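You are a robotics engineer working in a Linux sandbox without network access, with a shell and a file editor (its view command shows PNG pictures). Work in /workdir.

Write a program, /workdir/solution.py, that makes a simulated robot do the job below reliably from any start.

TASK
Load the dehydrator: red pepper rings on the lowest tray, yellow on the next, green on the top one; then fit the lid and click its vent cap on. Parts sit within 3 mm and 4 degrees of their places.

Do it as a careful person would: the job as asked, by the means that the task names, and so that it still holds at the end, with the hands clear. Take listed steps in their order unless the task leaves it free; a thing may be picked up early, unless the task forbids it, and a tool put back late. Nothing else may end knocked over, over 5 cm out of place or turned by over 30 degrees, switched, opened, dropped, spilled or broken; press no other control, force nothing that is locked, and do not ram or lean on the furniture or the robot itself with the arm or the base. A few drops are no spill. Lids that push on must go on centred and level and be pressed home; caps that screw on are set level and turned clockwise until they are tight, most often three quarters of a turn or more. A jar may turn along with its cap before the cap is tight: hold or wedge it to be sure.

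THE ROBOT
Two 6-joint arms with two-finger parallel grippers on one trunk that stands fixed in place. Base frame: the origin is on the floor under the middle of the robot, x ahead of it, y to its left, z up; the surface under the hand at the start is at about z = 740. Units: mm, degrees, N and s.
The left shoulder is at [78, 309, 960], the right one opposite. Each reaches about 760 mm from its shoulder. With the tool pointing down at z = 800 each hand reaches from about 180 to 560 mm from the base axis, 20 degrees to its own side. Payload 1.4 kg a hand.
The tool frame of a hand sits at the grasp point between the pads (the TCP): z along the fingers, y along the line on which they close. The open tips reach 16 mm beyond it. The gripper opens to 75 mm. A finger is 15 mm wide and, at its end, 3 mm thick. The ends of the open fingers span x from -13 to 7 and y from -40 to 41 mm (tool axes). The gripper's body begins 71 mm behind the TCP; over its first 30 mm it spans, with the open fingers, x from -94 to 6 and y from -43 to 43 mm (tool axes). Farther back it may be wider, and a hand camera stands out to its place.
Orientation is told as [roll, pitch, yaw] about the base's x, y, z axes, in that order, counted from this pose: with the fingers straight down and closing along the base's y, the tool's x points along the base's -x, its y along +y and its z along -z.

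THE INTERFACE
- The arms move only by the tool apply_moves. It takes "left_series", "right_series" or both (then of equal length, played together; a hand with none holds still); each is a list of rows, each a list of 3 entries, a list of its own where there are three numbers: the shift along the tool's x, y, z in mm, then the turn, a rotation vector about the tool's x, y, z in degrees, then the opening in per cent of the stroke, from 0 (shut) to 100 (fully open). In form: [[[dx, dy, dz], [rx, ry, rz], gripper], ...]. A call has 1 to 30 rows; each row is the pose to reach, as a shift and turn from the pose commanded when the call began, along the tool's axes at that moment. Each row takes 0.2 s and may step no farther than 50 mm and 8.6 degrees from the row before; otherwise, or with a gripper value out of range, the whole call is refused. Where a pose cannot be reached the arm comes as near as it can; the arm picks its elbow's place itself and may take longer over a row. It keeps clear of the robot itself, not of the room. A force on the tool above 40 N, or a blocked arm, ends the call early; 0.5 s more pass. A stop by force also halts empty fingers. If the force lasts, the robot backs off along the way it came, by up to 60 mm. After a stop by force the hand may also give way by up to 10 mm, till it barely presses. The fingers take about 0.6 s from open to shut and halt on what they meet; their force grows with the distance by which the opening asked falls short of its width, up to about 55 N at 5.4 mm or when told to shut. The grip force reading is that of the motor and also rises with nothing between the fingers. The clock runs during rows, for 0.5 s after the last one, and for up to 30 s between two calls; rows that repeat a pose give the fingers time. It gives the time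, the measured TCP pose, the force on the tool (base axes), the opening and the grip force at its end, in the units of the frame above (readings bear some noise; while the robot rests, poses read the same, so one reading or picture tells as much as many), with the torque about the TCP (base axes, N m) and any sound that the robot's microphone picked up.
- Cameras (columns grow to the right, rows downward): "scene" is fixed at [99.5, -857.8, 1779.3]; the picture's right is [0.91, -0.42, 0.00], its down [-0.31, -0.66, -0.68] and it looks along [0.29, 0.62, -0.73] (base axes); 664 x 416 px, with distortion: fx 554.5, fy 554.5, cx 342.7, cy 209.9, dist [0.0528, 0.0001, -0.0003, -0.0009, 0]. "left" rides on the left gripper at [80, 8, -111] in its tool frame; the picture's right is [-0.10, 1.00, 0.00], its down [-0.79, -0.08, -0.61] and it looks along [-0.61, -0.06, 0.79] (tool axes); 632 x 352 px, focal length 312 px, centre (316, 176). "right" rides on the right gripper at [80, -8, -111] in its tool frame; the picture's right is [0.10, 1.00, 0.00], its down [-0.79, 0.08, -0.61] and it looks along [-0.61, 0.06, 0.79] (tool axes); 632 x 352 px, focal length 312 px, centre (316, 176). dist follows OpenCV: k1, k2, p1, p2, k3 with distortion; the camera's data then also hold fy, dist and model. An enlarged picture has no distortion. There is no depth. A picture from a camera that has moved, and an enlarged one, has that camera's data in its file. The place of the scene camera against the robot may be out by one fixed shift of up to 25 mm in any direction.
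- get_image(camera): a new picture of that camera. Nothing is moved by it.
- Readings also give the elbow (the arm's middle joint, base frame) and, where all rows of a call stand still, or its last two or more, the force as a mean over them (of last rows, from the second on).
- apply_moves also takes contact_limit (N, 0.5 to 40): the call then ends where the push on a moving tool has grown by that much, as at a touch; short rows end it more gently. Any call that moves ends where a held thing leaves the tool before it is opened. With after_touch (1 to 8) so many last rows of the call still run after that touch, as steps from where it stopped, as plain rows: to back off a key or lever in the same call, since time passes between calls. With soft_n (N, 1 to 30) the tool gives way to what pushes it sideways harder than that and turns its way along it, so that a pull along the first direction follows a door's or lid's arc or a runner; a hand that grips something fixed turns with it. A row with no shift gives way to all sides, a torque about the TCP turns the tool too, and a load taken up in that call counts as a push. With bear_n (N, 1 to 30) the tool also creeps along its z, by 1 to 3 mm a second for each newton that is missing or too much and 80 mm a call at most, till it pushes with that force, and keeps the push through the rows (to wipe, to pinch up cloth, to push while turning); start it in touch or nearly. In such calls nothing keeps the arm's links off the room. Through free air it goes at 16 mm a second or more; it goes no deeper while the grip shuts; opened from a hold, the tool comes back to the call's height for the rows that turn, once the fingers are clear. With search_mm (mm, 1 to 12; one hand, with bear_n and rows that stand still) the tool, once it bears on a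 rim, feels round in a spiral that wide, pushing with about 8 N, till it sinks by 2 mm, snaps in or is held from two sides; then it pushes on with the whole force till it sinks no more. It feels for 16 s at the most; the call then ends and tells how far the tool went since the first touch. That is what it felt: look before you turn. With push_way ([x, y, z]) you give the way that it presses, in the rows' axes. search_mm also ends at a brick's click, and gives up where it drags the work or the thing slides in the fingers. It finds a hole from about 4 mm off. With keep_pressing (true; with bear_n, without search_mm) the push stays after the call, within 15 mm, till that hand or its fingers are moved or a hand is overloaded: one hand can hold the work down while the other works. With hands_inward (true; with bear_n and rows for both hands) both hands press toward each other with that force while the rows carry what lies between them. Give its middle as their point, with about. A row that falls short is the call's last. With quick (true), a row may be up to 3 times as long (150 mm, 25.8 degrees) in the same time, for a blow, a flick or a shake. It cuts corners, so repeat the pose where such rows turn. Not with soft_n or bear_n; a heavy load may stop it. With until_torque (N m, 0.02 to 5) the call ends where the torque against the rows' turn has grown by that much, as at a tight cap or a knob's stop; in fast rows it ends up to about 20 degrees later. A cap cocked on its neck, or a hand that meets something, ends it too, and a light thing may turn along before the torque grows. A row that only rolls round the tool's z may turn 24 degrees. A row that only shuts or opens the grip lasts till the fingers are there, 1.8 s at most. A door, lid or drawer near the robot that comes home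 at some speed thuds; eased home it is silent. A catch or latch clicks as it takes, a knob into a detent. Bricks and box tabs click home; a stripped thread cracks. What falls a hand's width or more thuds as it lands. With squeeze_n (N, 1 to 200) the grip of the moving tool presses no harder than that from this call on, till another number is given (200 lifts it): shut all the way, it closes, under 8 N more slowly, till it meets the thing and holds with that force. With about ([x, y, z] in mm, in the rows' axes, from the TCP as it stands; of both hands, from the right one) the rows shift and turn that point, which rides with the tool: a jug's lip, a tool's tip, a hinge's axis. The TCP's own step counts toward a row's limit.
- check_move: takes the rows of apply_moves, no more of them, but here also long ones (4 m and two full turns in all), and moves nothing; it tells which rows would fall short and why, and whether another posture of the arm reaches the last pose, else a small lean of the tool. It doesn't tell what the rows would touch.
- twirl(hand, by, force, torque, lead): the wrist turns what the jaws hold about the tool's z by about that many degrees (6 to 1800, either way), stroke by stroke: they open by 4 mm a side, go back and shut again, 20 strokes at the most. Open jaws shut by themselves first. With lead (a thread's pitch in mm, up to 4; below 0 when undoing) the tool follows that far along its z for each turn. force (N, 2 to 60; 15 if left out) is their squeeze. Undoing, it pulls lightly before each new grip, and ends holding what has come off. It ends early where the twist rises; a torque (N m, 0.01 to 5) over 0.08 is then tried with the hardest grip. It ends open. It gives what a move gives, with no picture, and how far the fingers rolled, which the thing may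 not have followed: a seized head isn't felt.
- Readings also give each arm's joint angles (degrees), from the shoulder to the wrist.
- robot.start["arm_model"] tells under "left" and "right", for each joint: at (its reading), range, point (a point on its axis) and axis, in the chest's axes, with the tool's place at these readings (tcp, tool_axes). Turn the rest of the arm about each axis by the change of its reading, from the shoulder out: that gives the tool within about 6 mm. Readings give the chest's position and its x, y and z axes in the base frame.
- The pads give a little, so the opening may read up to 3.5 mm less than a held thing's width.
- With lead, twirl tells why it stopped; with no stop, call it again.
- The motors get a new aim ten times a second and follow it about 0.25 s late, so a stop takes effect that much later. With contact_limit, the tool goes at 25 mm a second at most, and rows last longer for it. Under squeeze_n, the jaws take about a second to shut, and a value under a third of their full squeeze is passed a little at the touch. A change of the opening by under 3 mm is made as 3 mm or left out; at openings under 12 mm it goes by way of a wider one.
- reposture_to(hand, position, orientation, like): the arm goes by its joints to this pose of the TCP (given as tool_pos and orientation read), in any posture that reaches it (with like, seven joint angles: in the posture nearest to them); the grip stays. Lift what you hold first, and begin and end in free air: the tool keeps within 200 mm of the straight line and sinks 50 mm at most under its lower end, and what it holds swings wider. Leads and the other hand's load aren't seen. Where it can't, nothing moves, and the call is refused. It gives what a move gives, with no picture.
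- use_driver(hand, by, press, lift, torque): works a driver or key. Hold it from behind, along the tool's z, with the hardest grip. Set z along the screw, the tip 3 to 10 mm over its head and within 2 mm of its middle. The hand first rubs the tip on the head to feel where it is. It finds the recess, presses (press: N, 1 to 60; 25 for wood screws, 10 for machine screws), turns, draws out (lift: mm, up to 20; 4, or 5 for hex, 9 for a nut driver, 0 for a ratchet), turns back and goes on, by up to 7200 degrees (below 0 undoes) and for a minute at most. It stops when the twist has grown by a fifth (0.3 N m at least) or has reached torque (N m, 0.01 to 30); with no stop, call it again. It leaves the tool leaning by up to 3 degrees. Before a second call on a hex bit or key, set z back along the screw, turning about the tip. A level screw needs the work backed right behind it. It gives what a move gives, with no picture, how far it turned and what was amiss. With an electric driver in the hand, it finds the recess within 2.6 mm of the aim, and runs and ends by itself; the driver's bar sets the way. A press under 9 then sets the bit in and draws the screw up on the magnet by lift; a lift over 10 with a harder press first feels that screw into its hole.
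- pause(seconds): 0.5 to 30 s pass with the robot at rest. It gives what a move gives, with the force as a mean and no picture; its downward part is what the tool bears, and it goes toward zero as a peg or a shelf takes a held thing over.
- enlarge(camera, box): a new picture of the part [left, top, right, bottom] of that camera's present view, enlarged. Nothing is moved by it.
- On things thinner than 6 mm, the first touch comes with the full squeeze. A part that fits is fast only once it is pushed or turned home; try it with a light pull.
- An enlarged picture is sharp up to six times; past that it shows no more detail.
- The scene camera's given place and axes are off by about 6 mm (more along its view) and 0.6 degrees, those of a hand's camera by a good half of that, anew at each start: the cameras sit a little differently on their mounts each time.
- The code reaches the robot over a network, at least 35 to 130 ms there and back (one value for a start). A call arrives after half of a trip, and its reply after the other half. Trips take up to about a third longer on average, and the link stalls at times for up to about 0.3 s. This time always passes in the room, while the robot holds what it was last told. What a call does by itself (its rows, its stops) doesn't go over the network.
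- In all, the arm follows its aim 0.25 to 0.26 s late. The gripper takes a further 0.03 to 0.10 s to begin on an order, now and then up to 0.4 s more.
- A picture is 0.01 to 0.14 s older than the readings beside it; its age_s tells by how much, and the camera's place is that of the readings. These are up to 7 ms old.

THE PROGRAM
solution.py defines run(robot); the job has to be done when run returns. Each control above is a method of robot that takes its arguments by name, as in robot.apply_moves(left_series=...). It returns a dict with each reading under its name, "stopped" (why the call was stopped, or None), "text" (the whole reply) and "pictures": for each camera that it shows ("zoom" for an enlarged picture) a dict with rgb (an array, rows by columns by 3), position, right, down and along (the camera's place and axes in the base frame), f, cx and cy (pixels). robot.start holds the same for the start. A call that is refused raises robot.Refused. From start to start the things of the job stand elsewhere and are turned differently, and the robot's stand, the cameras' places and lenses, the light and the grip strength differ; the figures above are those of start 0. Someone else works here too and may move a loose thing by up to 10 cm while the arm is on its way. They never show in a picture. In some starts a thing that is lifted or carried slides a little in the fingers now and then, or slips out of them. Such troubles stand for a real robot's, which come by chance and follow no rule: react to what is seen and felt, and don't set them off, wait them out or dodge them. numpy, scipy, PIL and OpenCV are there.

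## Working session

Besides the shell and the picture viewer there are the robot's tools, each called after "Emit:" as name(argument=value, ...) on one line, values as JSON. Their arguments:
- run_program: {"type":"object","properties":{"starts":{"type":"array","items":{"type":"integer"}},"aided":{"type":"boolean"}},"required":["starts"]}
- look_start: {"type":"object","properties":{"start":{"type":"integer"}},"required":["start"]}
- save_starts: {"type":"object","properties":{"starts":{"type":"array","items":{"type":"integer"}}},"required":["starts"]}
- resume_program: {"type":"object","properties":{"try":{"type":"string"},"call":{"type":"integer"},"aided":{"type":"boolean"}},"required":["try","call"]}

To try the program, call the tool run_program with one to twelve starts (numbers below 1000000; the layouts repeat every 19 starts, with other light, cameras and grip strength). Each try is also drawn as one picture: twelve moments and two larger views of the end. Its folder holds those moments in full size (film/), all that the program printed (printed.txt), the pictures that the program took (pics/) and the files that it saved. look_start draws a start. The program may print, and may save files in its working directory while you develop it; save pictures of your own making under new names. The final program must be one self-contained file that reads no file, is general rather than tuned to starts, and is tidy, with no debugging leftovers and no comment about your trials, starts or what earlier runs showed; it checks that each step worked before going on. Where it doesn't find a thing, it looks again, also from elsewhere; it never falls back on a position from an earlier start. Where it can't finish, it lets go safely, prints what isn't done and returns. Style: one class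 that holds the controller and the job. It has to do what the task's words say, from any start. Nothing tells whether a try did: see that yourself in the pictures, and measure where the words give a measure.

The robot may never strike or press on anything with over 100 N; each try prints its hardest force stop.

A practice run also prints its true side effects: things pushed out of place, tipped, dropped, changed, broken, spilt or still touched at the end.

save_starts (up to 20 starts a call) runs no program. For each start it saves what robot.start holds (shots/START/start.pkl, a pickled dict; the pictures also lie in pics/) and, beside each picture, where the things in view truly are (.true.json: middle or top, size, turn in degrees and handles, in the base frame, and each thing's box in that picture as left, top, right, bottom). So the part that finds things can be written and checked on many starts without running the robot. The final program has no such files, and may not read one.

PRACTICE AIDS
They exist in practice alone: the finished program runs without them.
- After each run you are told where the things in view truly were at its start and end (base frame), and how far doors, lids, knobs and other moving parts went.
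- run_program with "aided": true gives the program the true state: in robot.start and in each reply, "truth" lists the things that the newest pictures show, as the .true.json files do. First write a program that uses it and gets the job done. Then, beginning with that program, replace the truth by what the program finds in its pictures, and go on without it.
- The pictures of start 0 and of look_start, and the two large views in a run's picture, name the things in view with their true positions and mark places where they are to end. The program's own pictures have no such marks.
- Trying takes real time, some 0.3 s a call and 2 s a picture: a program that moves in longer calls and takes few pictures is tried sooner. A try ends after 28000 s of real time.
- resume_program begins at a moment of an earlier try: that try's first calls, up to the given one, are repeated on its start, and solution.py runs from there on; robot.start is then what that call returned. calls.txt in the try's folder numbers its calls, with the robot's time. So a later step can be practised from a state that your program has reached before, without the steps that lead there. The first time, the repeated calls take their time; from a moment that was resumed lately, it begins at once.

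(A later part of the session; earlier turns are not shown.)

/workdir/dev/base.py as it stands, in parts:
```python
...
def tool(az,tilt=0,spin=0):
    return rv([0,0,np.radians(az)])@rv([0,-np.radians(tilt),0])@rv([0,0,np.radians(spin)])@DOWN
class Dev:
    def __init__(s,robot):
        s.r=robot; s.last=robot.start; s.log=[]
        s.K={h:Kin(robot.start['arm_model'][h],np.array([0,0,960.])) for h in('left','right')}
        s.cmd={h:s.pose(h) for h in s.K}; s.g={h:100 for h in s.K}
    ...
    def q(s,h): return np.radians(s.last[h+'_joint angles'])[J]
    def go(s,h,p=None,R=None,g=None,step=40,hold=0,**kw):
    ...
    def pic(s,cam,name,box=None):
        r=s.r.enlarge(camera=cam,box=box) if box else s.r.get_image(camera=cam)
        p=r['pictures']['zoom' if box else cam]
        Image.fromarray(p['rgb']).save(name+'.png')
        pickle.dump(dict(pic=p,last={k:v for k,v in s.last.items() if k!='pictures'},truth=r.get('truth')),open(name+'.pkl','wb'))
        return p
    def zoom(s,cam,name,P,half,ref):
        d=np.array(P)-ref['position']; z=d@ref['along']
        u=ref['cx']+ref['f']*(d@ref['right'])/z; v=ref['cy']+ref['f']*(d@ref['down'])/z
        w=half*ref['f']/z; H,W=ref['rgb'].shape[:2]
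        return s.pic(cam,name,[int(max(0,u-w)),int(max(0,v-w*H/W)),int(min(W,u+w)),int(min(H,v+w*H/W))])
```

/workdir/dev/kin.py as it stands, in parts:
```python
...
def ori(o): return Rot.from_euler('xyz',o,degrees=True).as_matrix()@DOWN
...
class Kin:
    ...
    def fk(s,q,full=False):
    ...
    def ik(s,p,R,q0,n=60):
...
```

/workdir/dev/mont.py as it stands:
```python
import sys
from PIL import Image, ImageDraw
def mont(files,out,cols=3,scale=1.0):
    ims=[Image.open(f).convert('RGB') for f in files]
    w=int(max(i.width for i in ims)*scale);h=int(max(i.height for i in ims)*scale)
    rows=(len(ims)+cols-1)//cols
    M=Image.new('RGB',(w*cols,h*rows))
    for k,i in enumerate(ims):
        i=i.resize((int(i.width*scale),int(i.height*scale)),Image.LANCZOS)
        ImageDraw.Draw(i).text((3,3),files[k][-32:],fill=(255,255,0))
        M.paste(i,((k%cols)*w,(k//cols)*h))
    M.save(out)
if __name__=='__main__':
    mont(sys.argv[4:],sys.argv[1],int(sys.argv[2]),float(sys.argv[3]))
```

```bash
cd /workdir; d=$(ls -d runs/* | tail -1); cat $d/log.txt; python3 dev/mont.py dev/m1.png 3 1 $d/{card,card_a,card_b,card_c,grip_side,grip_side2,grip_side3,lid,base,base_z,base_z2,cap_z}.png;  python3 dev/mont.py dev/m2.png 3 1 $d/tray*.png
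```

```text
right dq [ 0.3   0.14 -1.29  1.05 -0.1   2.4 ] cmd [ 300. -300.  980.] err [1.1 3.1 5. ] [ 0.1 -0.1 -2.1] F [1.3, -0.2, 1.2] open 75.0 0.0 None t 1.8
left dq [-0.11 -1.3   1.59  0.5   0.44  0.39] cmd [540. 190. 900.] err [-7.6  3.4  1.9] [0.44 0.72 0.62] F [-5.1, 0.6, -1.2] open 75.0 0.1 None t 4.1
left dq [ 0.32  1.31  0.02 -2.23  0.3  -0.58] cmd [400. 274. 950.] err [ 9.2 -1.1 -9. ] [ 0.29 -0.9  -0.9 ] F [3.6, -1.2, 1.3] open 75.0 0.1 None t 6.5
left dq [ 0.32 -0.05 -0.42  1.46  0.3  -0.28] cmd [400. 274. 900.] err [-3.8 -0.7  3.2] [ 0.41  0.9  -0.7 ] F [1.5, -0.7, 0.5] open 75.0 0.0 None t 7.4
left dq [-0.09 -1.77  1.94 -2.28 -0.3  -1.98] cmd [380. 100. 950.] err [1.4 0.6 2.5] [-1.23 -1.68 -1.92] F [-4.4, 2.1, -2.2] open 45.0 0.0 None t 9.0
right dq [-0.39 -0.86 -1.19  1.39 -0.27  1.1 ] cmd [ 330. -120.  900.] err [1.2 0.3 8.4] [ 1.02 -0.05 -1.23] F [1.1, 0.1, 1.5] open 75.0 0.1 None t 12.0
left dq [-0.34  1.67 -0.71  0.83 -0.3   2.27] cmd [380. 100. 950.] err [-1.9  1.4 -6.9] [0.87 1.52 2.61] F [3.7, -2.8, 1.1] open 45.0 0.0 None t 15.1
left dq [-0.08  1.33 -0.4   0.47 -0.2  -2.77] cmd [380. 100. 950.] err [-2.6  0.2 -6. ] [ 0.43  1.39 -2.69] F [4.7, -2.3, 1.0] open 45.0 0.0 None t 20.5
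left dq [-0.01 -0.67  1.43 -0.47  0.4   2.6 ] cmd [380. 300. 950.] err [-4.3 -1.2 -2. ] [0.4  0.21 2.6 ] F [-2.9, -0.4, -1.8] open 75.0 0.0 None t 23.6
right dq [ 0.17 -1.27  1.46 -1.4   0.68 -1.99] cmd [ 450. -200.  900.] err [-0.5 -2.8  2.3] [-1.17 -1.48  1.67] F [-3.2, -0.4, -0.1] open 75.0 0.0 None t 25.8
right dq [ 0.11 -0.58 -0.8   1.66  0.68 -0.2 ] cmd [ 480. -200.  835.] err [ 0.  -1.1  5. ] [-0.79  0.2  -0.05] F [0.0, 0.7, 0.5] open 75.0 0.0 None t 27.2
right dq [-0.36  0.01  0.99 -2.45 -1.22  1.57] cmd [ 400. -100.  900.] err [ 2.5  3.7 -4. ] [ 2.14 -0.21 -1.38] F [-0.7, -0.6, 0.9] open 75.0 0.1 None t 29.1
right dq [ 0.06 -0.97  1.12  0.51 -0.76 -0.63] cmd [380.   0. 850.] err [-5.8 -3.3  0.7] [-0.25  0.78  0.96] F [-1.9, -1.8, 1.7] open 75.0 0.0 None t 30.7
right dq [ 0.26  1.31  1.33 -2.25  0.8  -1.45] cmd [ 330. -120.  950.] err [  3.4  -0.4 -13.2] [-0.94 -0.06  1.6 ] F [-0.4, -0.7, -0.9] open 75.0 0.0 None t 33.3
left dq [ 0.21  1.56 -1.29  2.05  0.5  -2.1 ] cmd [330. 350. 900.] err [-4.2  0.6 -1.7] [ 0.11  2.36 -2.12] F [3.0, 0.4, 1.4] open 75.0 0.2 None t 35.5
left dq [-0.14  0.58 -0.24  0.9   0.29 -1.04] cmd [300. 380. 830.] err [-4.2  0.1 -2.8] [-0.    1.37 -0.79] F [2.0, 0.5, -1.4] open 75.0 0.1 None t 37.2
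```

View /workdir/dev/m1.png

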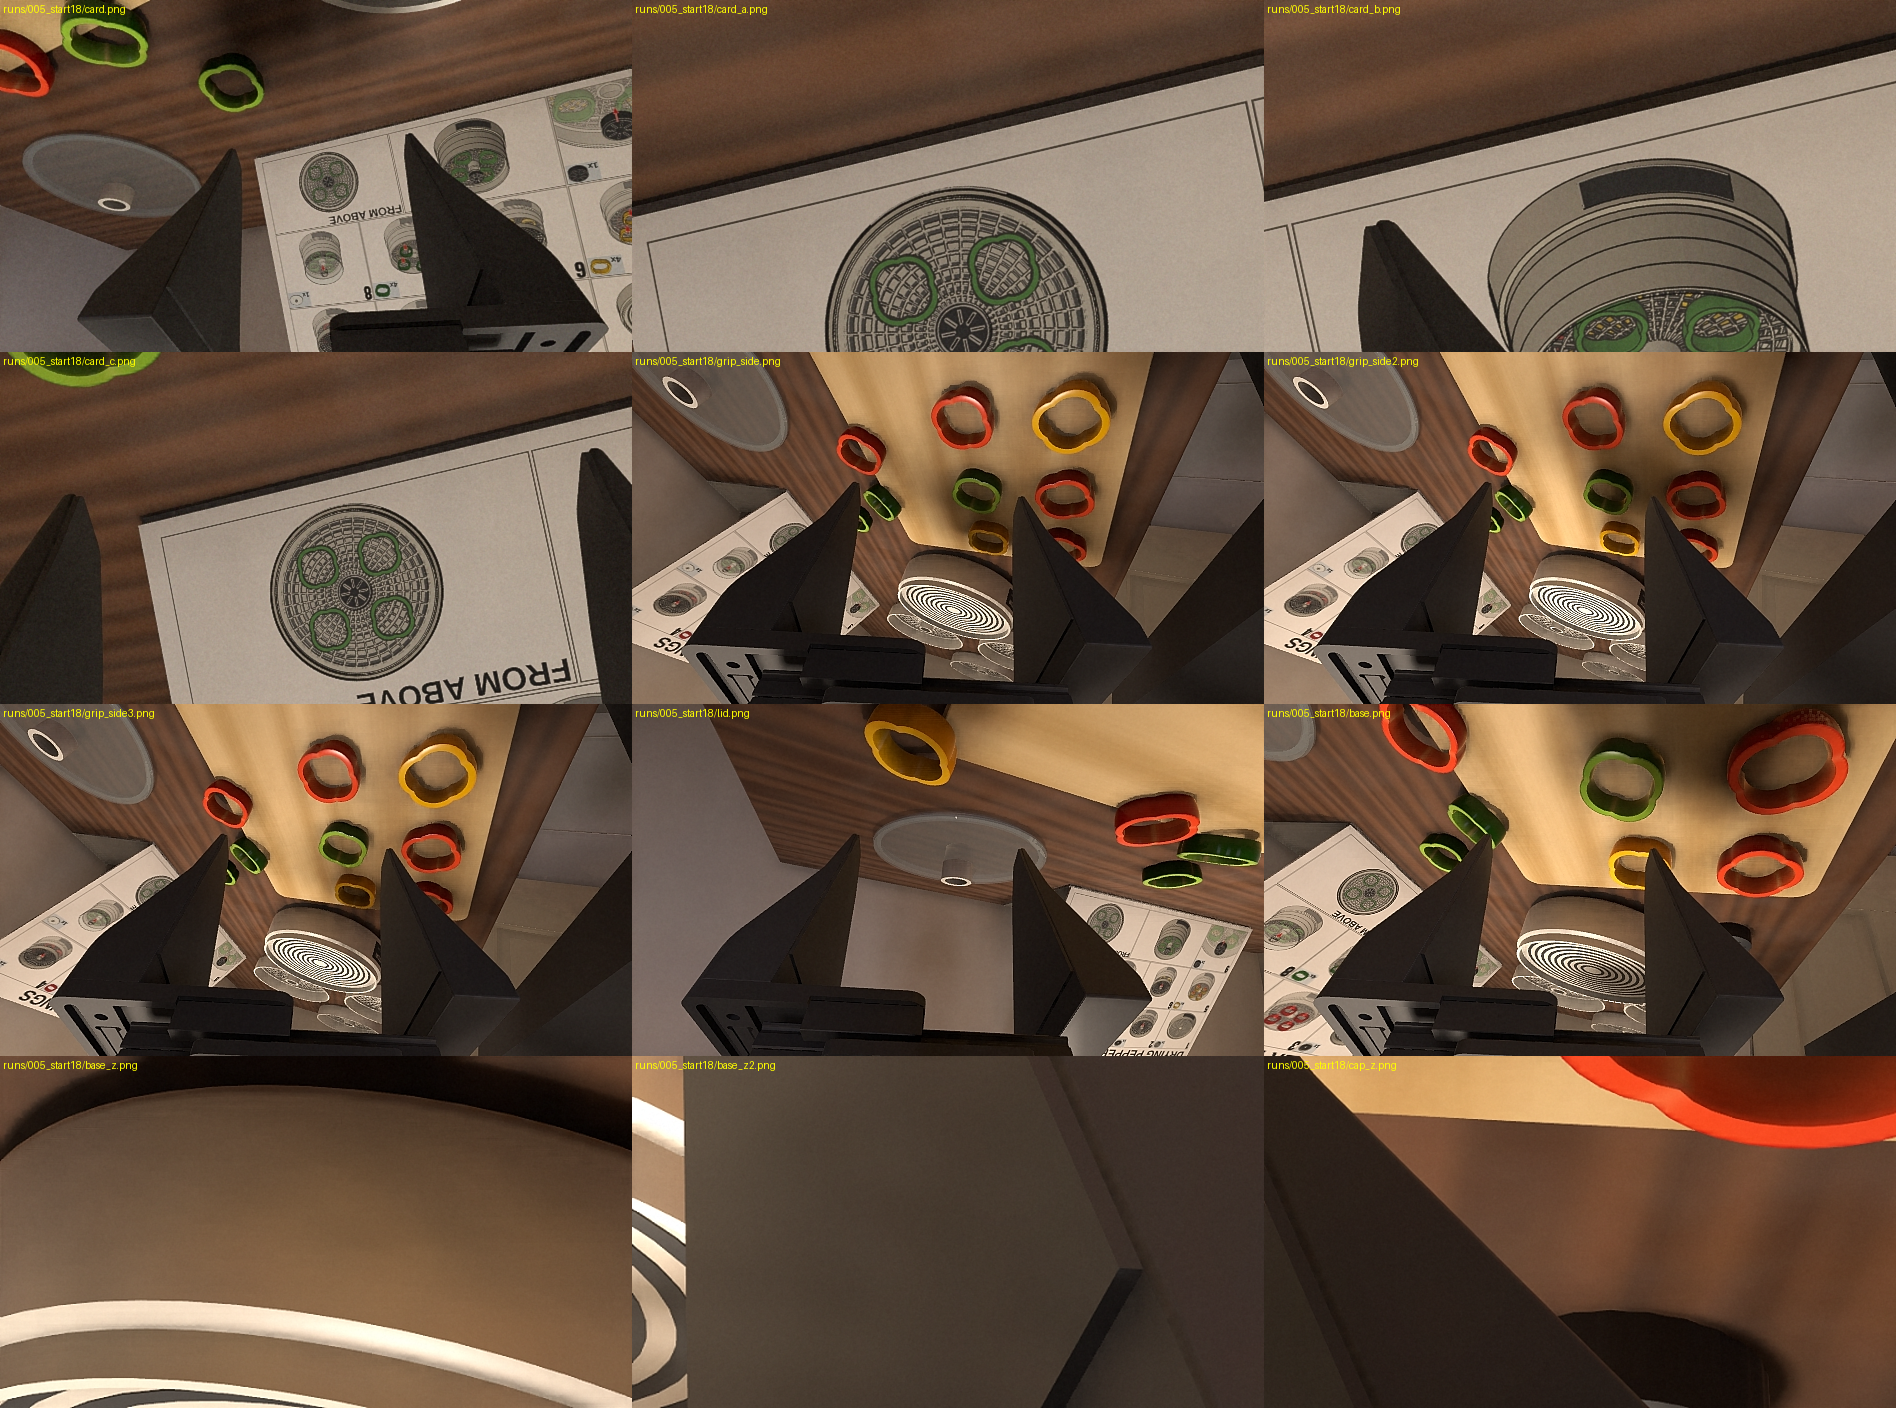

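View /workdir/dev/m2.png

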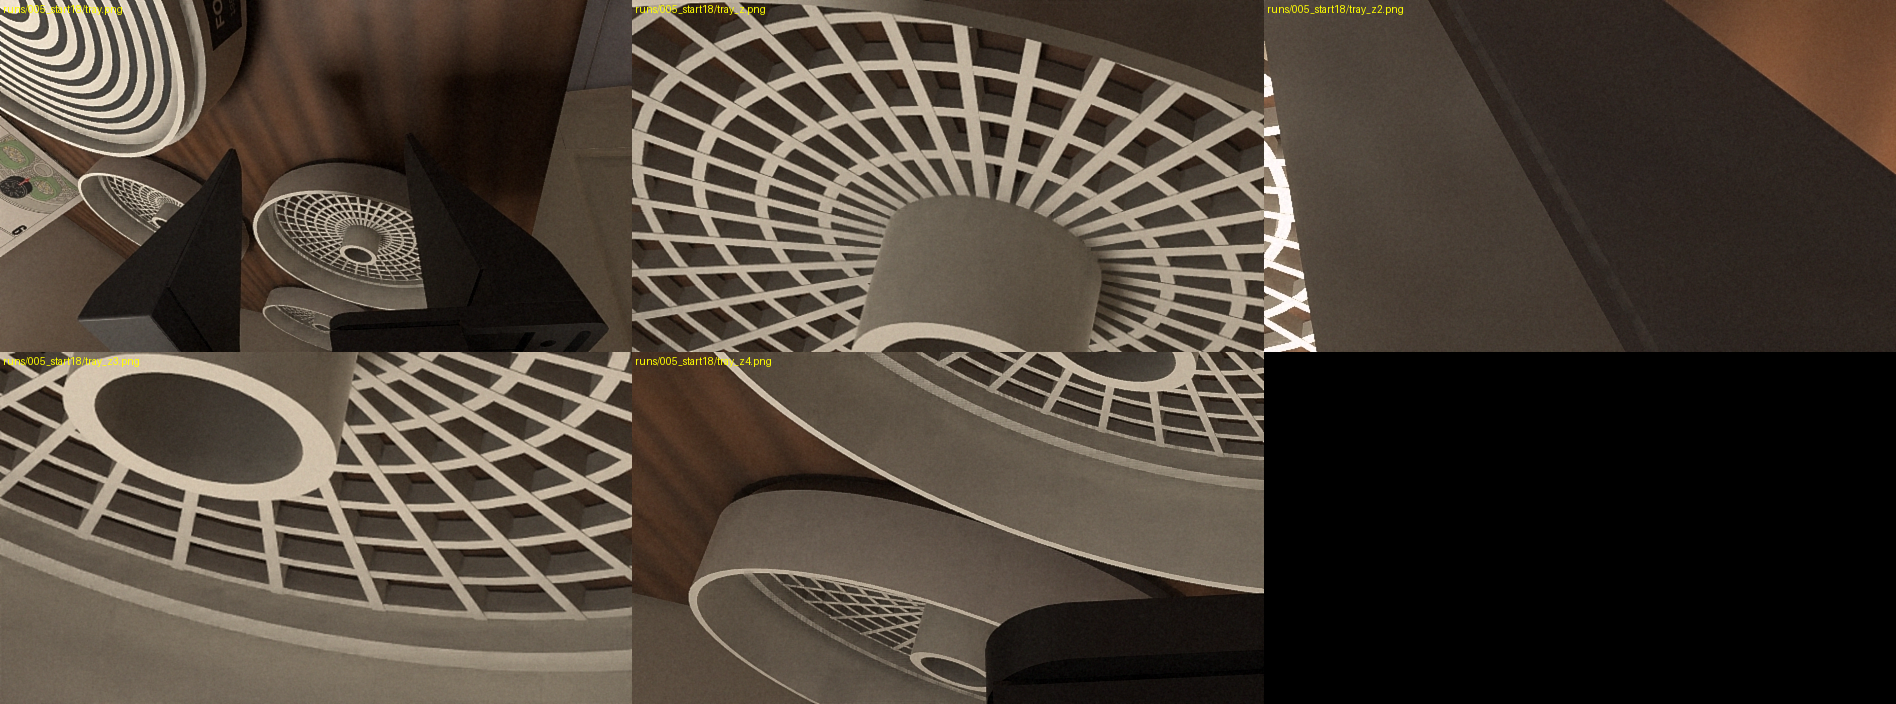

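```bash
cd /workdir; cat > dev/e3.py <<'E'
def run(robot):
    d=Dev(robot)
    d.go('right',[300,-300,980],tool(0))
    d.go('left',[540,190,900],tool(-13,25),hold=2)
    d.pic('left','card_c',[276,146,382,216])
    d.pic('left','card_d',[240,120,430,230])
    d.go('left',[420,274,900],tool(0))
    K=d.K['left']; q0,_=K.ik(*d.cmd['left'],d.q('left'))
    def goq(dq,hold=0):
        p,R=K.fk(q0+np.radians(dq)); d.go('left',p,R,hold=hold)
    for i in range(4): goq(np.zeros(6))
    amp=np.array([1.2,3.5,3.5,5,2,5])
    seq=list(np.linspace(0,1,9))+[1,1,1]+list(np.linspace(1,-1,25))+[-1,-1]+list(np.linspace(-1,1,49))
    for a in seq: goq(amp*a*np.array([1,1,-1,1,1,1]))
    d.go('left',[450,150,950],tool(0),g=60)
    d.go('right',[330,-80,950],tool(55,50,0),hold=2)
    p=d.pic('right','grip_side')
    d.zoom('right','grip_side_z',[450,150,975],90,p)
    d.go('left',[450,150,950],tool(-30),g=60)
    p=d.pic('right','grip_side2')
    d.zoom('right','grip_side2_z',[450,150,975],90,p)
    d.go('left',[450,150,950],tool(60),g=60)
    p=d.pic('right','grip_side3')
    d.zoom('right','grip_side3_z',[450,150,975],90,p)
E
cat dev/kin.py dev/base.py dev/e3.py > solution.py
```

```text
(no output)
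```

Emit:
run_program(starts=[18])

```text
start 18: the program ran to its end; ended at 89 s after 107 calls; force stops 0; side effects: none; picture: runs/006_start18/film.png
truly, at the start (base frame, mm): dehydrator base middle [440.0, 274.0, 771.0], turned -91.0 degrees; drying tray middle [334.0, 538.0, 757.0], turned 1.0 degrees; red pepper ring middle [375.0, -76.0, 758.0], turned 12.0 degrees; red pepper ring middle [285.0, 6.0, 758.0], turned 25.0 degrees; red pepper ring middle [500.0, -35.0, 758.0], turned 142.0 degrees; red pepper ring middle [281.0, 92.0, 758.0], turned 56.0 degrees; drying tray middle [453.0, 787.0, 757.0], turned -80.0 degrees; yellow pepper ring middle [368.0, 95.0, 758.0], turned 84.0 degrees; yellow pepper ring middle [511.0, -217.0, 754.0], turned 26.0 degrees; yellow pepper ring middle [287.0, -78.0, 758.0], turned 38.0 degrees; yellow pepper ring middle [429.0, -261.0, 748.0], turned 3.0 degrees; drying tray middle [571.0, 517.0, 757.0], turned 11.0 degrees; green pepper ring middle [585.0, 105.0, 748.0], turned -179.0 degrees; green pepper ring middle [315.0, -266.0, 748.0], turned -4.0 degrees; green pepper ring middle [509.0, 50.0, 757.0], turned -137.0 degrees; green pepper ring middle [373.0, 11.0, 758.0], turned 67.0 degrees
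truly, at the end (base frame, mm): dehydrator base middle [440.0, 274.0, 771.0], turned -91.0 degrees; drying tray middle [334.0, 538.0, 757.0], turned 1.0 degrees; red pepper ring middle [375.0, -76.0, 758.0], turned 12.0 degrees; red pepper ring middle [285.0, 6.0, 758.0], turned 25.0 degrees; red pepper ring middle [500.0, -35.0, 758.0], turned 142.0 degrees; red pepper ring middle [281.0, 92.0, 758.0], turned 56.0 degrees; drying tray middle [453.0, 787.0, 757.0], turned -80.0 degrees; yellow pepper ring middle [368.0, 95.0, 758.0], turned 84.0 degrees; yellow pepper ring middle [511.0, -217.0, 754.0], turned 26.0 degrees; yellow pepper ring middle [287.0, -78.0, 758.0], turned 38.0 degrees; yellow pepper ring middle [429.0, -261.0, 748.0], turned 3.0 degrees; drying tray middle [571.0, 517.0, 757.0], turned 11.0 degrees; green pepper ring middle [585.0, 105.0, 748.0], turned -179.0 degrees; green pepper ring middle [315.0, -266.0, 748.0], turned -4.0 degrees; green pepper ring middle [509.0, 50.0, 757.0], turned -137.0 degrees; green pepper ring middle [373.0, 11.0, 758.0], turned 67.0 degrees
```

```bash
cd /workdir; d=$(ls -d runs/* | tail -1); python3 dev/mont.py dev/m1.png 2 1.3 $d/{card_c,card_d,grip_side,grip_side_z,grip_side2,grip_side2_z,grip_side3,grip_side3_z}.png; python3 -c "import matplotlib; print(matplotlib.__version__)"
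python3 - $d <<'E'
import pickle,sys,numpy as np
np.set_printoptions(precision=2,suppress=True,linewidth=170)
sys.path.insert(0,'dev')
from kin import *
L=pickle.load(open(sys.argv[1]+'/log.pkl','rb'))
m=pickle.load(open('shots/18/start.pkl','rb'))['arm_model']['left'];K=Kin(m,np.array([0,0,960.]))
q0=L[2]['qc']
for l in L[2:-4]:
    q,_=K.ik(np.array(l['last']['left_tool_pos']),ori(l['last']['left_orientation']),l['qc'])
    print('%.1f'%np.degrees(l['qc']-q0)[3],*['%5.1f'%x for x in np.degrees(np.radians(l['last']['left_joint angles'])[J]-l['qc'])],end=' | ' if L.index(l)%2==0 else '\n') if False else None
import itertools
rows=['%5.1f:'%np.degrees(l['qc']-q0)[3]+' '.join('%4.1f'%x for x in np.degrees(np.radians(l['last']['left_joint angles'])[J]-l['qc'])) for l in L[2:-4]]
n=(len(rows)+2)//3
for i in range(n): print(' | '.join(rows[i::n]))
E
```

```text
  0.0: 0.4  1.7 -0.2 -1.8  0.3 -0.6 |  -0.8: 0.4  2.2 -1.2  0.9  0.6  0.7 |  -1.3:-0.2 -0.7  0.9 -0.6 -0.7 -0.8
 -0.0: 0.3  1.6 -0.2 -1.2  0.3 -0.4 |  -1.3: 0.4  2.0 -1.1  1.0  0.7  0.9 |  -1.0:-0.2 -0.9  1.0 -0.8 -0.8 -0.9
 -0.0: 0.3  1.6 -0.2 -1.2  0.3 -0.4 |  -1.7: 0.4  2.0 -1.0  0.9  0.6  0.9 |  -0.8:-0.3 -0.9  0.6 -0.5 -0.9 -1.1
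 -0.0: 0.3  1.6 -0.2 -1.2  0.3 -0.4 |  -2.1: 0.5  2.0 -1.0  1.1  0.7  1.0 |  -0.6:-0.3 -1.1  0.7 -0.6 -0.6 -0.7
 -0.0: 0.3  1.6 -0.1 -1.2  0.3 -0.4 |  -2.5: 0.4  2.1 -1.1  1.1  0.7  0.9 |  -0.4:-0.3 -1.2  0.8 -0.8 -0.5 -0.8
 -0.0: 0.3  1.6 -0.1 -1.2  0.3 -0.4 |  -2.9: 0.4  2.0 -1.1  1.0  0.6  0.6 |  -0.2:-0.4 -1.1  0.5 -0.2 -0.6 -1.0
  0.6: 0.2  1.2  0.4 -1.1  0.0 -0.7 |  -3.3: 0.5  2.1 -1.2  1.1  0.7  0.8 |  -0.0:-0.4 -1.2  0.6 -0.4 -0.7 -1.1
  1.2: 0.0  0.7  0.8 -1.2 -0.2 -1.0 |  -3.8: 0.4  1.7 -0.9  0.8  0.5  0.9 |   0.2:-0.3 -1.3  0.8 -0.6 -0.5 -1.0
  1.9: 0.1  0.3  1.2 -1.2 -0.4 -0.7 |  -4.2: 0.5  1.9 -1.0  0.8  0.8  0.7 |   0.4:-0.4 -1.0  0.8 -0.6 -0.6 -0.9
  2.5:-0.1 -0.1  1.5 -1.1 -0.6 -0.7 |  -4.6: 0.3  2.1 -1.2  0.9  0.5  0.6 |   0.6:-0.4 -1.0  0.9 -0.6 -0.7 -0.9
  3.1:-0.1 -0.5  0.9 -0.9 -0.7 -0.7 |  -5.0: 0.4  2.2 -1.2  1.0  0.7  0.8 |   0.8:-0.5 -1.2  0.9 -0.6 -0.7 -0.9
  3.7:-0.2 -0.9  1.4 -1.1 -0.6 -0.6 |  -5.0: 0.4  1.9 -1.0  0.8  0.7  0.7 |   1.0:-0.3 -1.2  1.0 -0.7 -0.5 -0.7
  4.4:-0.2 -1.4  1.3 -0.9 -0.6 -0.8 |  -5.0: 0.4  1.9 -0.9  0.8  0.7  0.7 |   1.2:-0.4 -1.4  1.0 -0.7 -0.6 -0.7
  5.0:-0.3 -1.5  1.4 -1.1 -0.6 -0.9 |  -5.0: 0.4  1.9 -0.9  0.8  0.7  0.7 |   1.5:-0.4 -1.5  1.1 -0.9 -0.7 -0.9
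  5.0:-0.3 -1.3  1.3 -0.8 -0.5 -0.8 |  -4.8: 0.4  1.8 -0.7  0.6  0.6  0.5 |   1.7:-0.5 -1.3  0.8 -0.4 -0.8 -1.0
  5.0:-0.3 -1.3  1.3 -0.8 -0.5 -0.8 |  -4.6: 0.3  1.6 -0.6  0.3  0.5  0.3 |   1.9:-0.4 -1.4  0.9 -0.5 -0.6 -0.9
  5.0:-0.3 -1.3  1.2 -0.8 -0.5 -0.8 |  -4.4: 0.3  1.5 -0.4  0.2  0.4  0.1 |   2.1:-0.3 -1.5  1.0 -0.7 -0.5 -0.9
  5.0:-0.3 -1.3  1.2 -0.8 -0.5 -0.7 |  -4.2: 0.2  1.3 -0.3  0.0  0.4 -0.1 |   2.3:-0.3 -1.2  0.8 -0.6 -0.7 -0.9
  4.6:-0.2 -1.0  0.9 -0.4 -0.3 -0.4 |  -4.0: 0.2  1.2 -0.1 -0.2  0.3 -0.2 |   2.5:-0.4 -1.3  1.0 -0.7 -0.5 -0.8
  4.2:-0.1 -0.7  0.6  0.0 -0.3  0.0 |  -3.8: 0.1  1.0  0.1 -0.3  0.2 -0.4 |   2.7:-0.4 -1.4  0.9 -0.7 -0.6 -0.9
  3.7: 0.0 -0.4  0.4  0.4 -0.1  0.4 |  -3.5: 0.1  0.9  0.1 -0.6  0.1 -0.6 |   2.9:-0.5 -1.1  0.8 -0.6 -0.7 -1.0
  3.3: 0.0 -0.1 -0.0  0.7  0.1  0.8 |  -3.3: 0.0  0.7  0.4 -0.4  0.1 -0.7 |   3.1:-0.4 -1.2  0.7 -0.5 -0.6 -0.8
  2.9: 0.0  0.2 -0.3  0.8  0.2  0.7 |  -3.1:-0.0  0.6  0.5 -0.6  0.0 -0.8 |   3.3:-0.4 -1.3  0.9 -0.6 -0.5 -0.7
  2.5: 0.2  0.5 -0.6  0.7  0.4  0.8 |  -2.9:-0.1  0.4  0.6 -0.8 -0.0 -1.0 |   3.5:-0.4 -1.5  1.0 -0.8 -0.6 -0.8
  2.1: 0.2  0.7 -0.9  1.0  0.6  1.0 |  -2.7:-0.0  0.3  0.7 -0.5 -0.1 -0.8 |   3.7:-0.5 -1.1  0.8 -0.5 -0.7 -0.9
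  1.7: 0.3  0.9 -1.0  1.0  0.7  0.9 |  -2.5:-0.1  0.2  0.9 -0.7 -0.2 -1.0 |   4.0:-0.3 -1.2  0.9 -0.6 -0.6 -0.7
  1.2: 0.3  1.2 -1.3  1.2  0.6  0.7 |  -2.3:-0.1  0.0  1.0 -0.5 -0.3 -0.9 |   4.2:-0.4 -1.3  1.0 -0.8 -0.6 -0.9
  0.8: 0.4  1.5 -0.9  0.8  0.7  0.9 |  -2.1:-0.1 -0.1  1.2 -0.7 -0.4 -0.9 |   4.4:-0.4 -1.0  0.8 -0.6 -0.7 -0.9
  0.4: 0.5  1.8 -1.2  1.0  0.6  1.1 |  -1.9:-0.1 -0.3  0.8 -0.5 -0.4 -0.8 |   4.6:-0.4 -1.1  0.9 -0.6 -0.5 -0.7
 -0.0: 0.3  2.1 -1.1  0.9  0.6  0.9 |  -1.7:-0.1 -0.4  1.0 -0.7 -0.5 -0.9 |   4.8:-0.3 -1.3  1.0 -0.8 -0.5 -0.9
 -0.4: 0.4  2.2 -1.3  1.0  0.8  0.6 |  -1.5:-0.1 -0.6  0.7 -0.5 -0.6 -0.6 |   5.0:-0.4 -1.4  1.1 -1.0 -0.6 -1.1Traceback (most recent call last):
  File "<string>", line 1, in <module>
    import matplotlib; print(matplotlib.__version__)
    ^^^^^^^^^^^^^^^^^
ModuleNotFoundError: No module named 'matplotlib'
```

View /workdir/dev/m1.png

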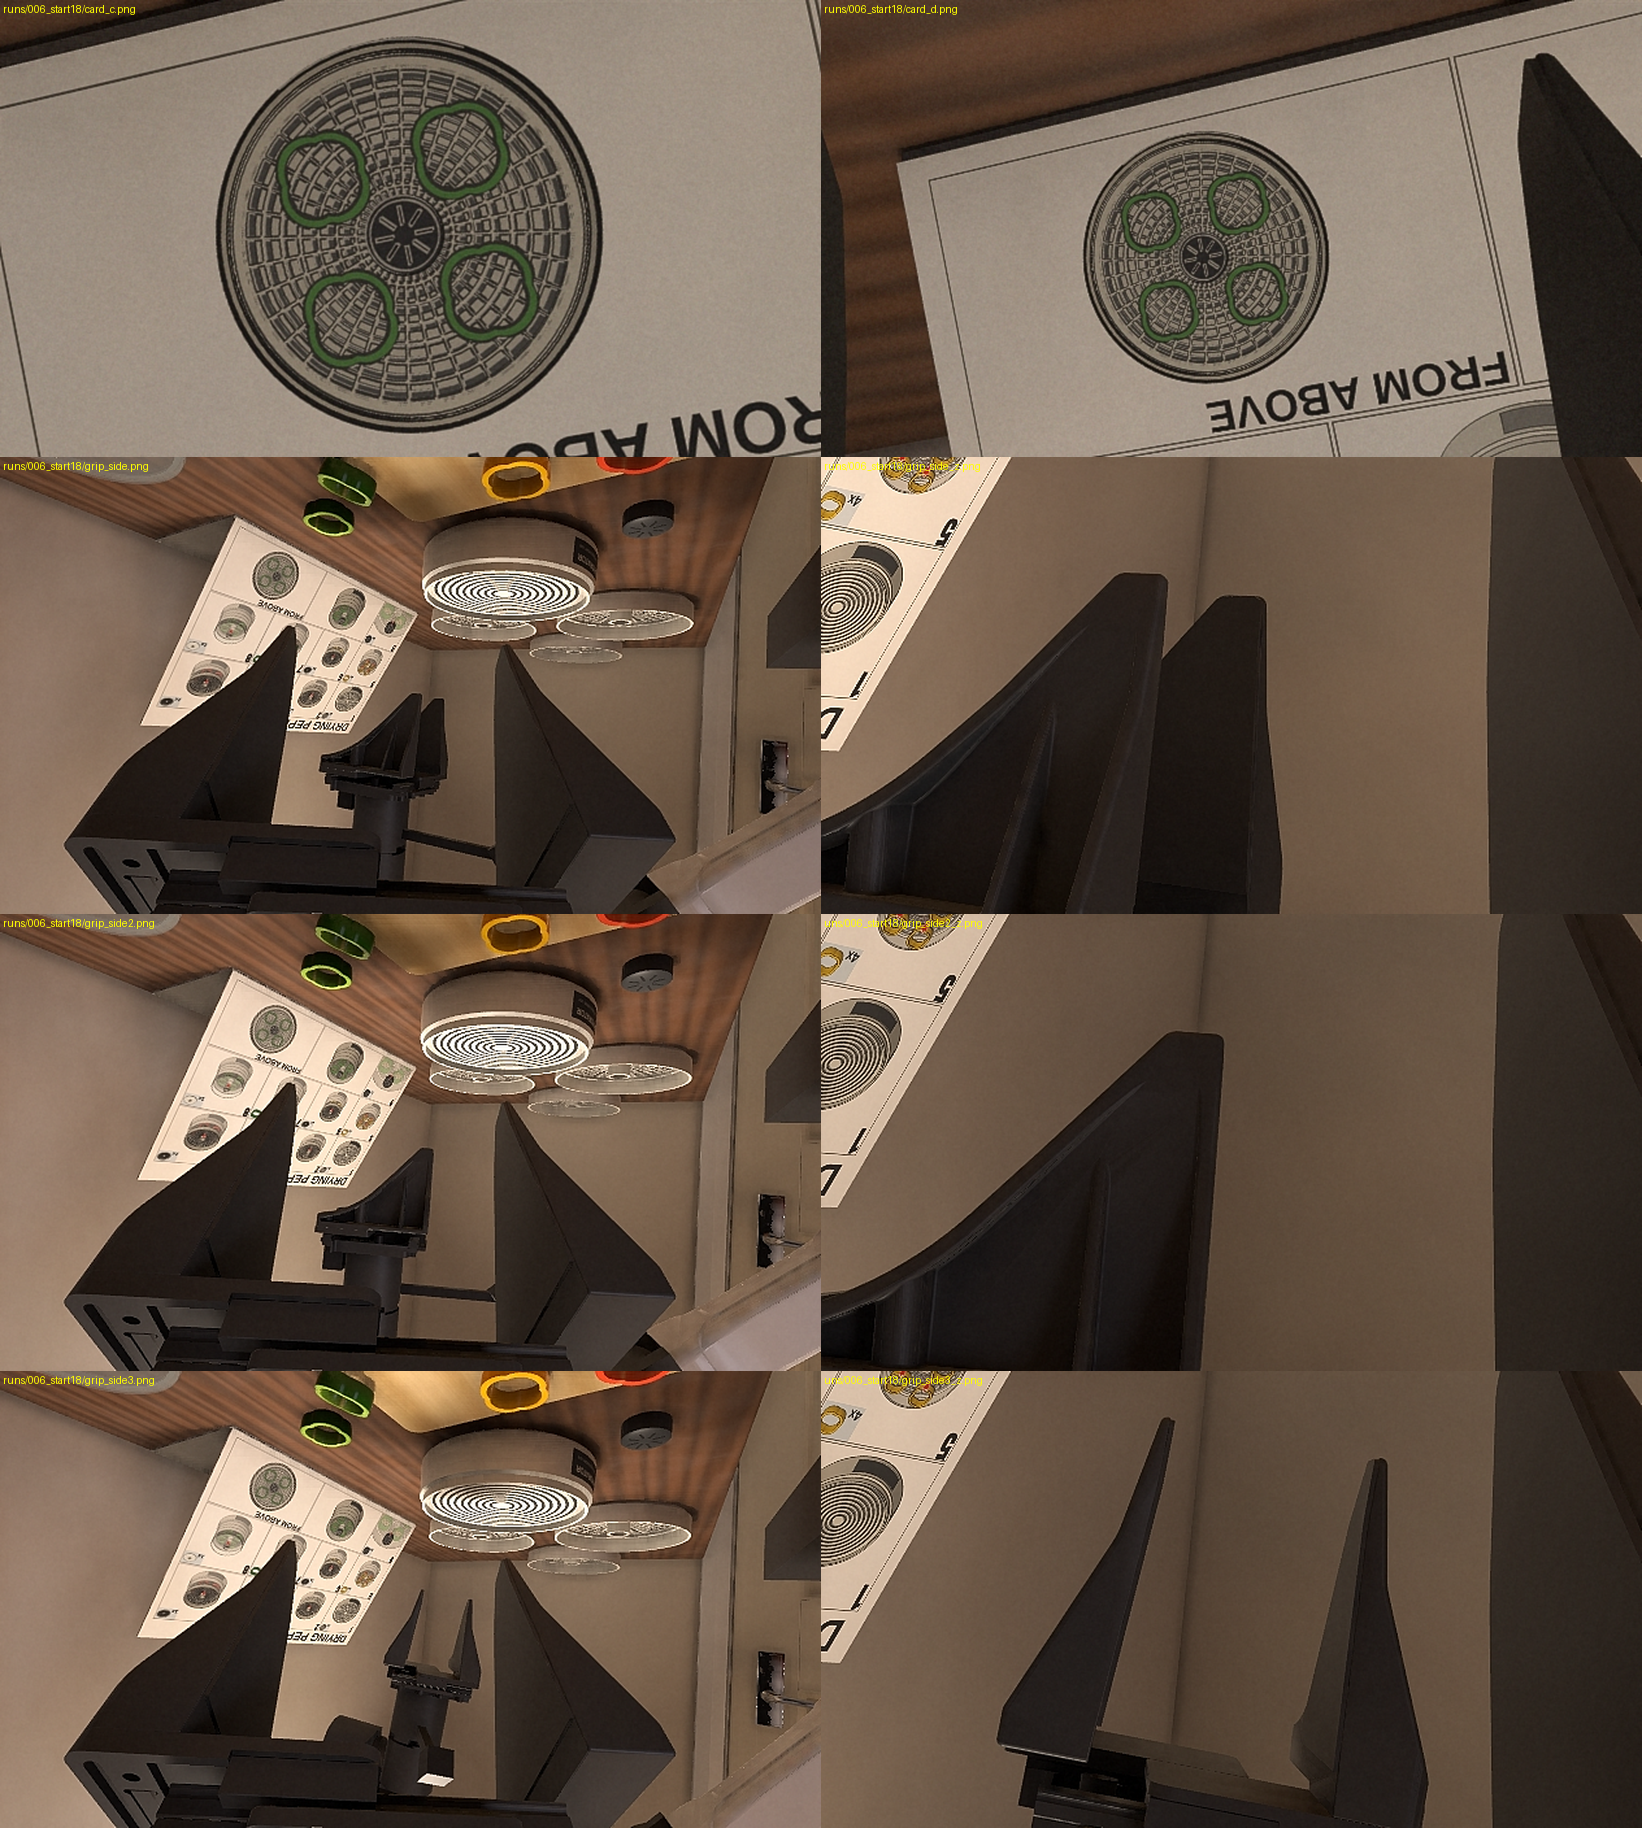

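```bash
cd /workdir; cat > dev/card.py <<'E'
import pickle,numpy as np,cv2
from scipy.optimize import least_squares
from scipy.ndimage import map_coordinates as mc
from PIL import Image
np.set_printoptions(precision=2,suppress=True,linewidth=170)
C=pickle.load(open('runs/006_start18/card_c.pkl','rb'))['pic'];D=pickle.load(open('runs/006_start18/card_d.pkl','rb'))['pic']
def ray(p,uv): uv=np.array(uv,float); return np.c_[(uv[:,0]+.5-p['cx'])/p['f'],(uv[:,1]+.5-p['cy'])/p['f'],np.ones(len(uv))]
def line(p,a,b):
    g=p['rgb'].mean(2);a=np.array(a)/1.3;b=np.array(b)/1.3;n=(b-a)[::-1]*[1,-1];n/=np.linalg.norm(n);o=[]
    s=np.linspace(-3,3,61)
    for t in np.linspace(0.05,.95,30):
        q=a+(b-a)*t+s[:,None]*n;v=mc(g,[q[:,1],q[:,0]],order=3);o.append(q[v.argmin()])
    return ray(p,o)
L1=line(D,(930-821,180),(1449-821,59));L2=line(D,(930-821,180),(980-821,450));L3=line(D,(1449-821,59),(1515-821,350))
g=C['rgb'].mean(2);c=np.array([409,235])/1.3;o=[]
for a in np.radians(np.arange(0,360,3)):
    s=np.linspace(143,160,171);q=c+s[:,None]*[np.cos(a),np.sin(a)];v=mc(g,[q[:,1],q[:,0]],order=1);o.append(q[np.diff(cv2.GaussianBlur(v[None],(0,0),5)[0]).argmax()])
O=ray(C,o)
def plane(x,r):
    R=cv2.Rodrigues(x[:3])[0];q=r@R;return q[:,:2]/q[:,2:]*1000
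def res(x):
    a,b,c_,o=[plane(x,r) for r in (L1,L2,L3,O)];d=np.linalg.norm(o-x[3:5],axis=1)
    return np.r_[a[:,1]-a[:,1].mean(),b[:,0]-b[:,0].mean(),c_[:,0]-c_[:,0].mean(),d-d.mean()]
s=least_squares(res,[0,0.3,-0.2,0,0],loss='soft_l1',f_scale=.3);x=s.x;print(x,np.std(s.fun))
r=np.linalg.norm(plane(x,O)-x[3:5],axis=1).mean();k=r/106
u,v=np.meshgrid(np.arange(-440,441)/4,np.arange(-440,441)/4)
P=np.stack([(x[3]-u*k)/1000,(x[4]-v*k)/1000,np.ones_like(u)],-1)@cv2.Rodrigues(x[:3])[0].T
im=cv2.remap(C['rgb'],(P[...,0]/P[...,2]*C['f']+C['cx']-.5).astype('f4'),(P[...,1]/P[...,2]*C['f']+C['cy']-.5).astype('f4'),cv2.INTER_CUBIC)
f=im.astype(float);gr=np.clip((f[...,1]-(f[...,0]+f[...,2])/2)/f[...,1]-.12,0,1)
for sx in(-1,1):
  for sy in(-1,1):
    m=gr*(np.hypot(u-40*sx,v-40*sy)<34);c=np.array([(m*u).sum(),(m*v).sum()])/m.sum()
    z=(u-c[0])+1j*(v-c[1]);an=np.angle(z);rr=np.abs(z)
    def rs(p):
        z=(u-p[0])+1j*(v-p[1]);z=z[m>.1];return (np.abs(z)-p[2]-p[3]*np.cos(4*(np.angle(z)-p[4])))*np.sqrt(m[m>.1])
    p=least_squares(rs,[*c,23,1,.78]).x;print(c,p[:4],np.degrees(p[4]))
for t in range(-100,101,20):
    cv2.line(im,(440+4*t,0),(440+4*t,880),(255,0,0),1);cv2.line(im,(0,440+4*t),(880,440+4*t),(255,0,0),1)
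Image.fromarray(np.clip(im*1.5,0,255).astype('u1')).save('dev/m1.png')
E
python3 dev/card.py
```

```text
[  -0.04    0.23   -0.21 -188.07  -39.91] 0.9989577266760996/workdir/dev/card.py:29: RuntimeWarning: invalid value encountered in divide
  f=im.astype(float);gr=np.clip((f[...,1]-(f[...,0]+f[...,2])/2)/f[...,1]-.12,0,1)
Traceback (most recent call last):
  File "/workdir/dev/card.py", line 36, in <module>
    p=least_squares(rs,[*c,23,1,.78]).x;print(c,p[:4],np.degrees(p[4]))
      ~~~~~~~~~~~~~^^^^^^^^^^^^^^^^^^
ValueError: Initial guess is outside of provided bounds
```

View /workdir/dev/m1.png

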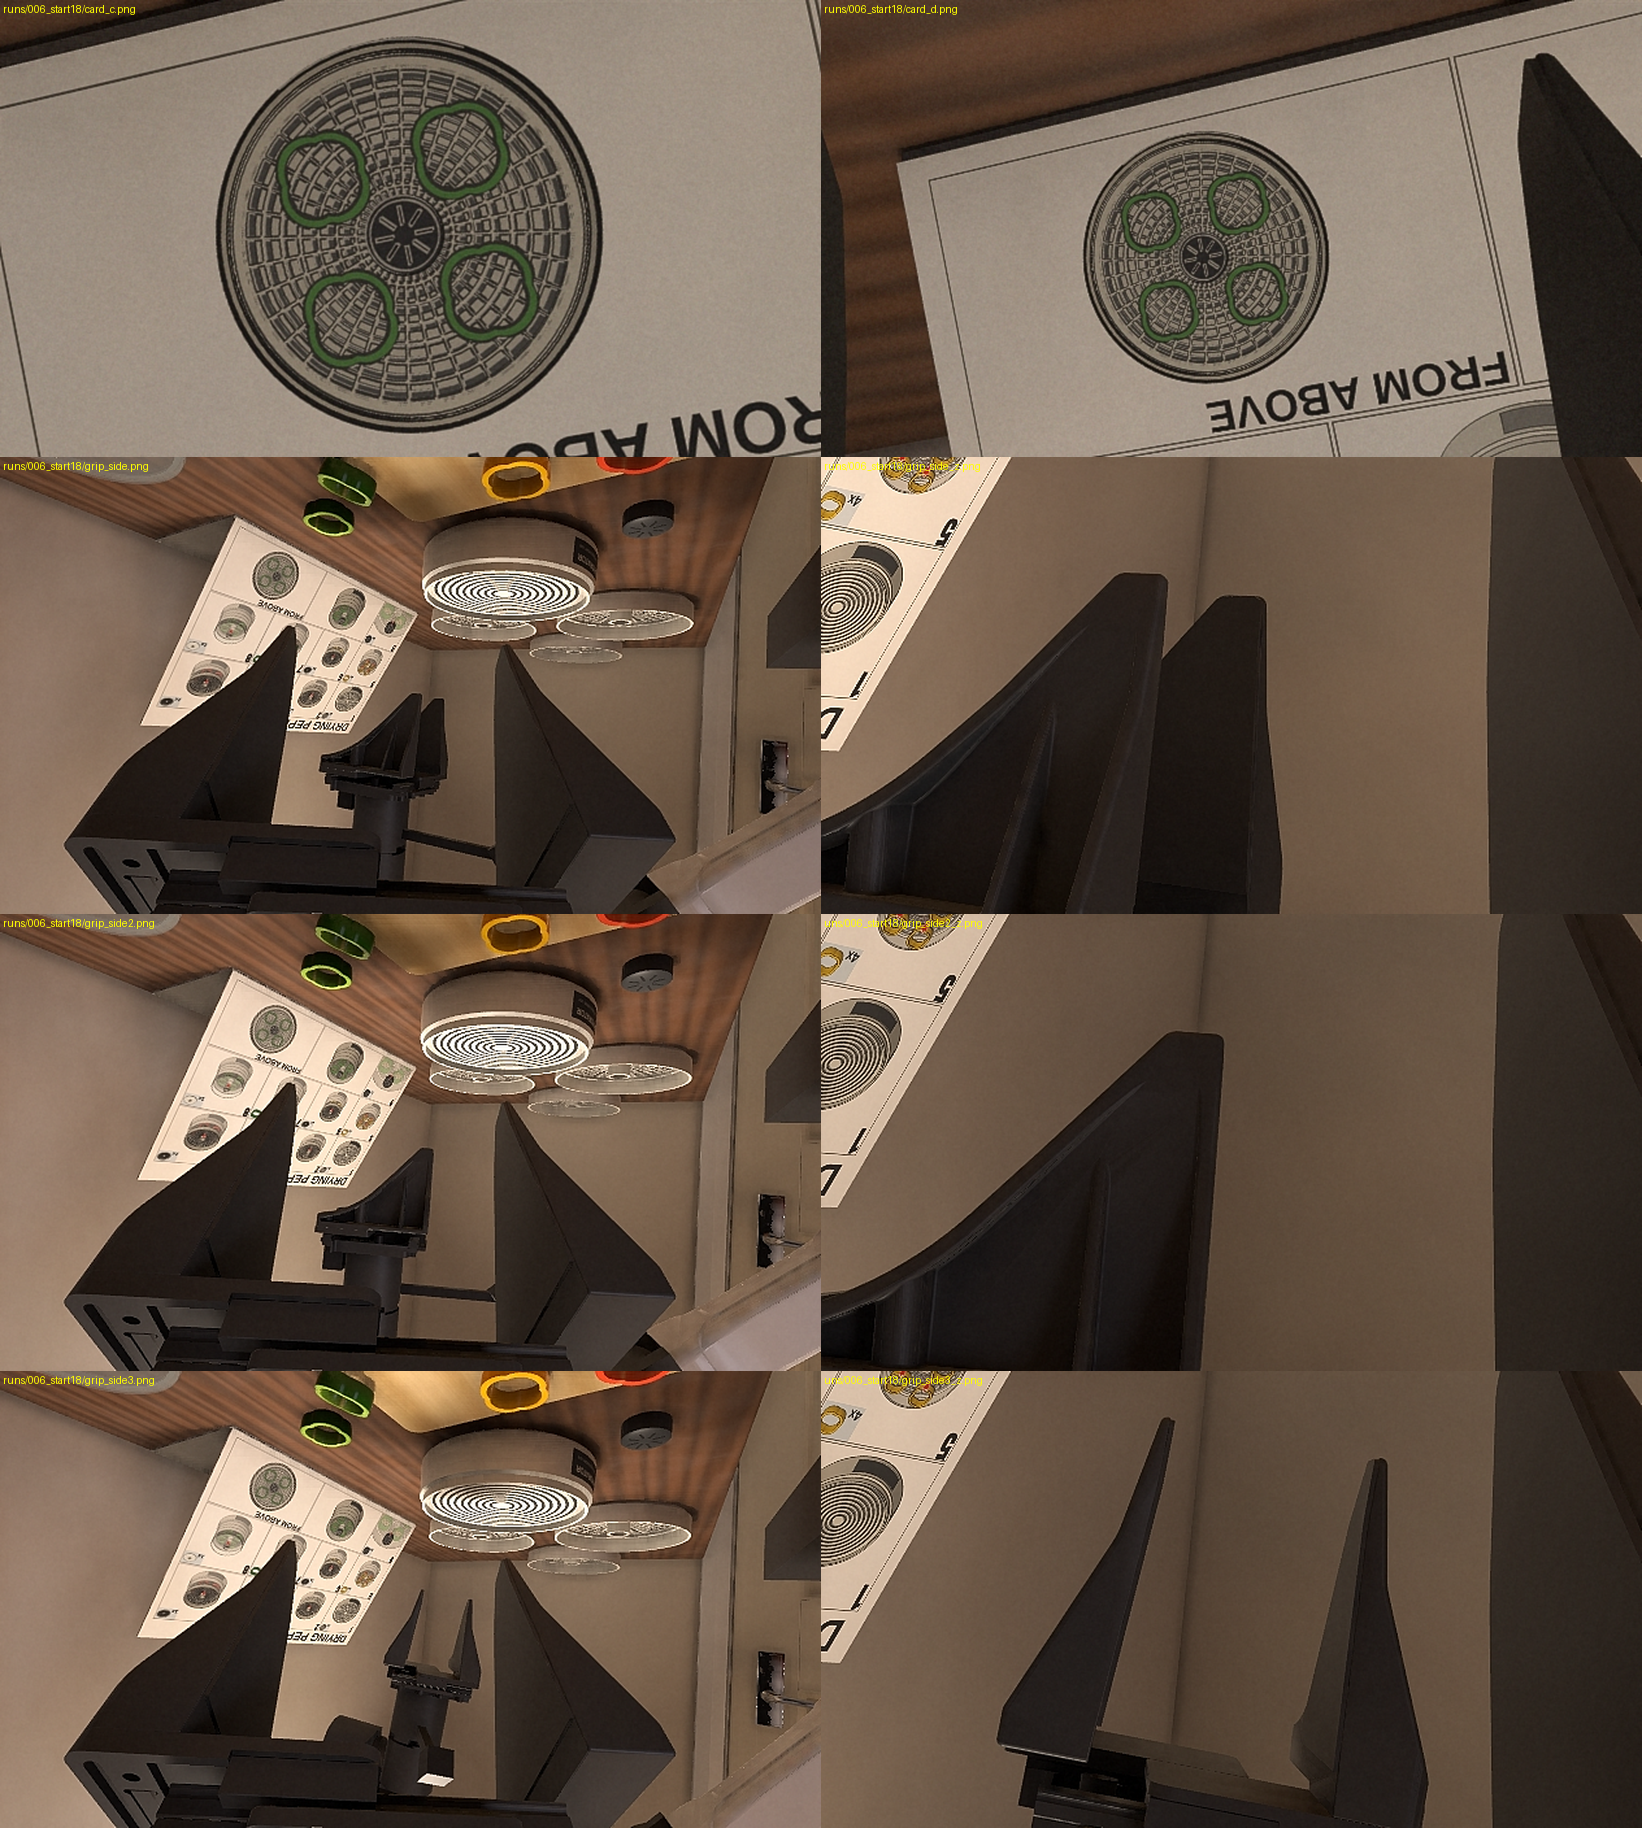

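```bash
cd /workdir; sed -i 's/f=im.astype(float);/f=im.astype(float)+1;/; s/print(x,np.std(s.fun))/print(x,np.std(s.fun),s.fun[::4])/' dev/card.py; python3 dev/card.py
```

```text
[  -0.04    0.23   -0.21 -188.07  -39.91] 0.9989577266760996 [-0.01 -0.09 -0.17  0.06 -0.02  0.01  0.13  0.05 -0.19 -0.12 -0.05  0.02  0.09  0.15  0.22 -0.49 -0.68  3.02  3.02 -1.03 -1.21  2.64  2.55 -0.16 -0.16 -0.08 -0.07  0.07
  0.27  0.45  0.45  0.3   0.29  0.05 -0.02 -0.31 -0.14 -0.02  0.08  0.38  0.62  0.85 -0.16 -0.18 -4.32 -4.47  1.19  0.87  0.63  0.42  0.32  0.2   0.02]
[-38.27 -39.02] [-38.11 -38.84  24.14   1.27] 45.37397261328654
[-38.49  38.45] [-38.3   38.64  24.16   1.27] 45.0022397807291
[ 38.65 -38.51] [ 38.65 -38.41  24.04   1.25] 45.24108335921411
[38.73 38.75] [38.51 38.87 24.06  1.29] 45.23488501387454
```

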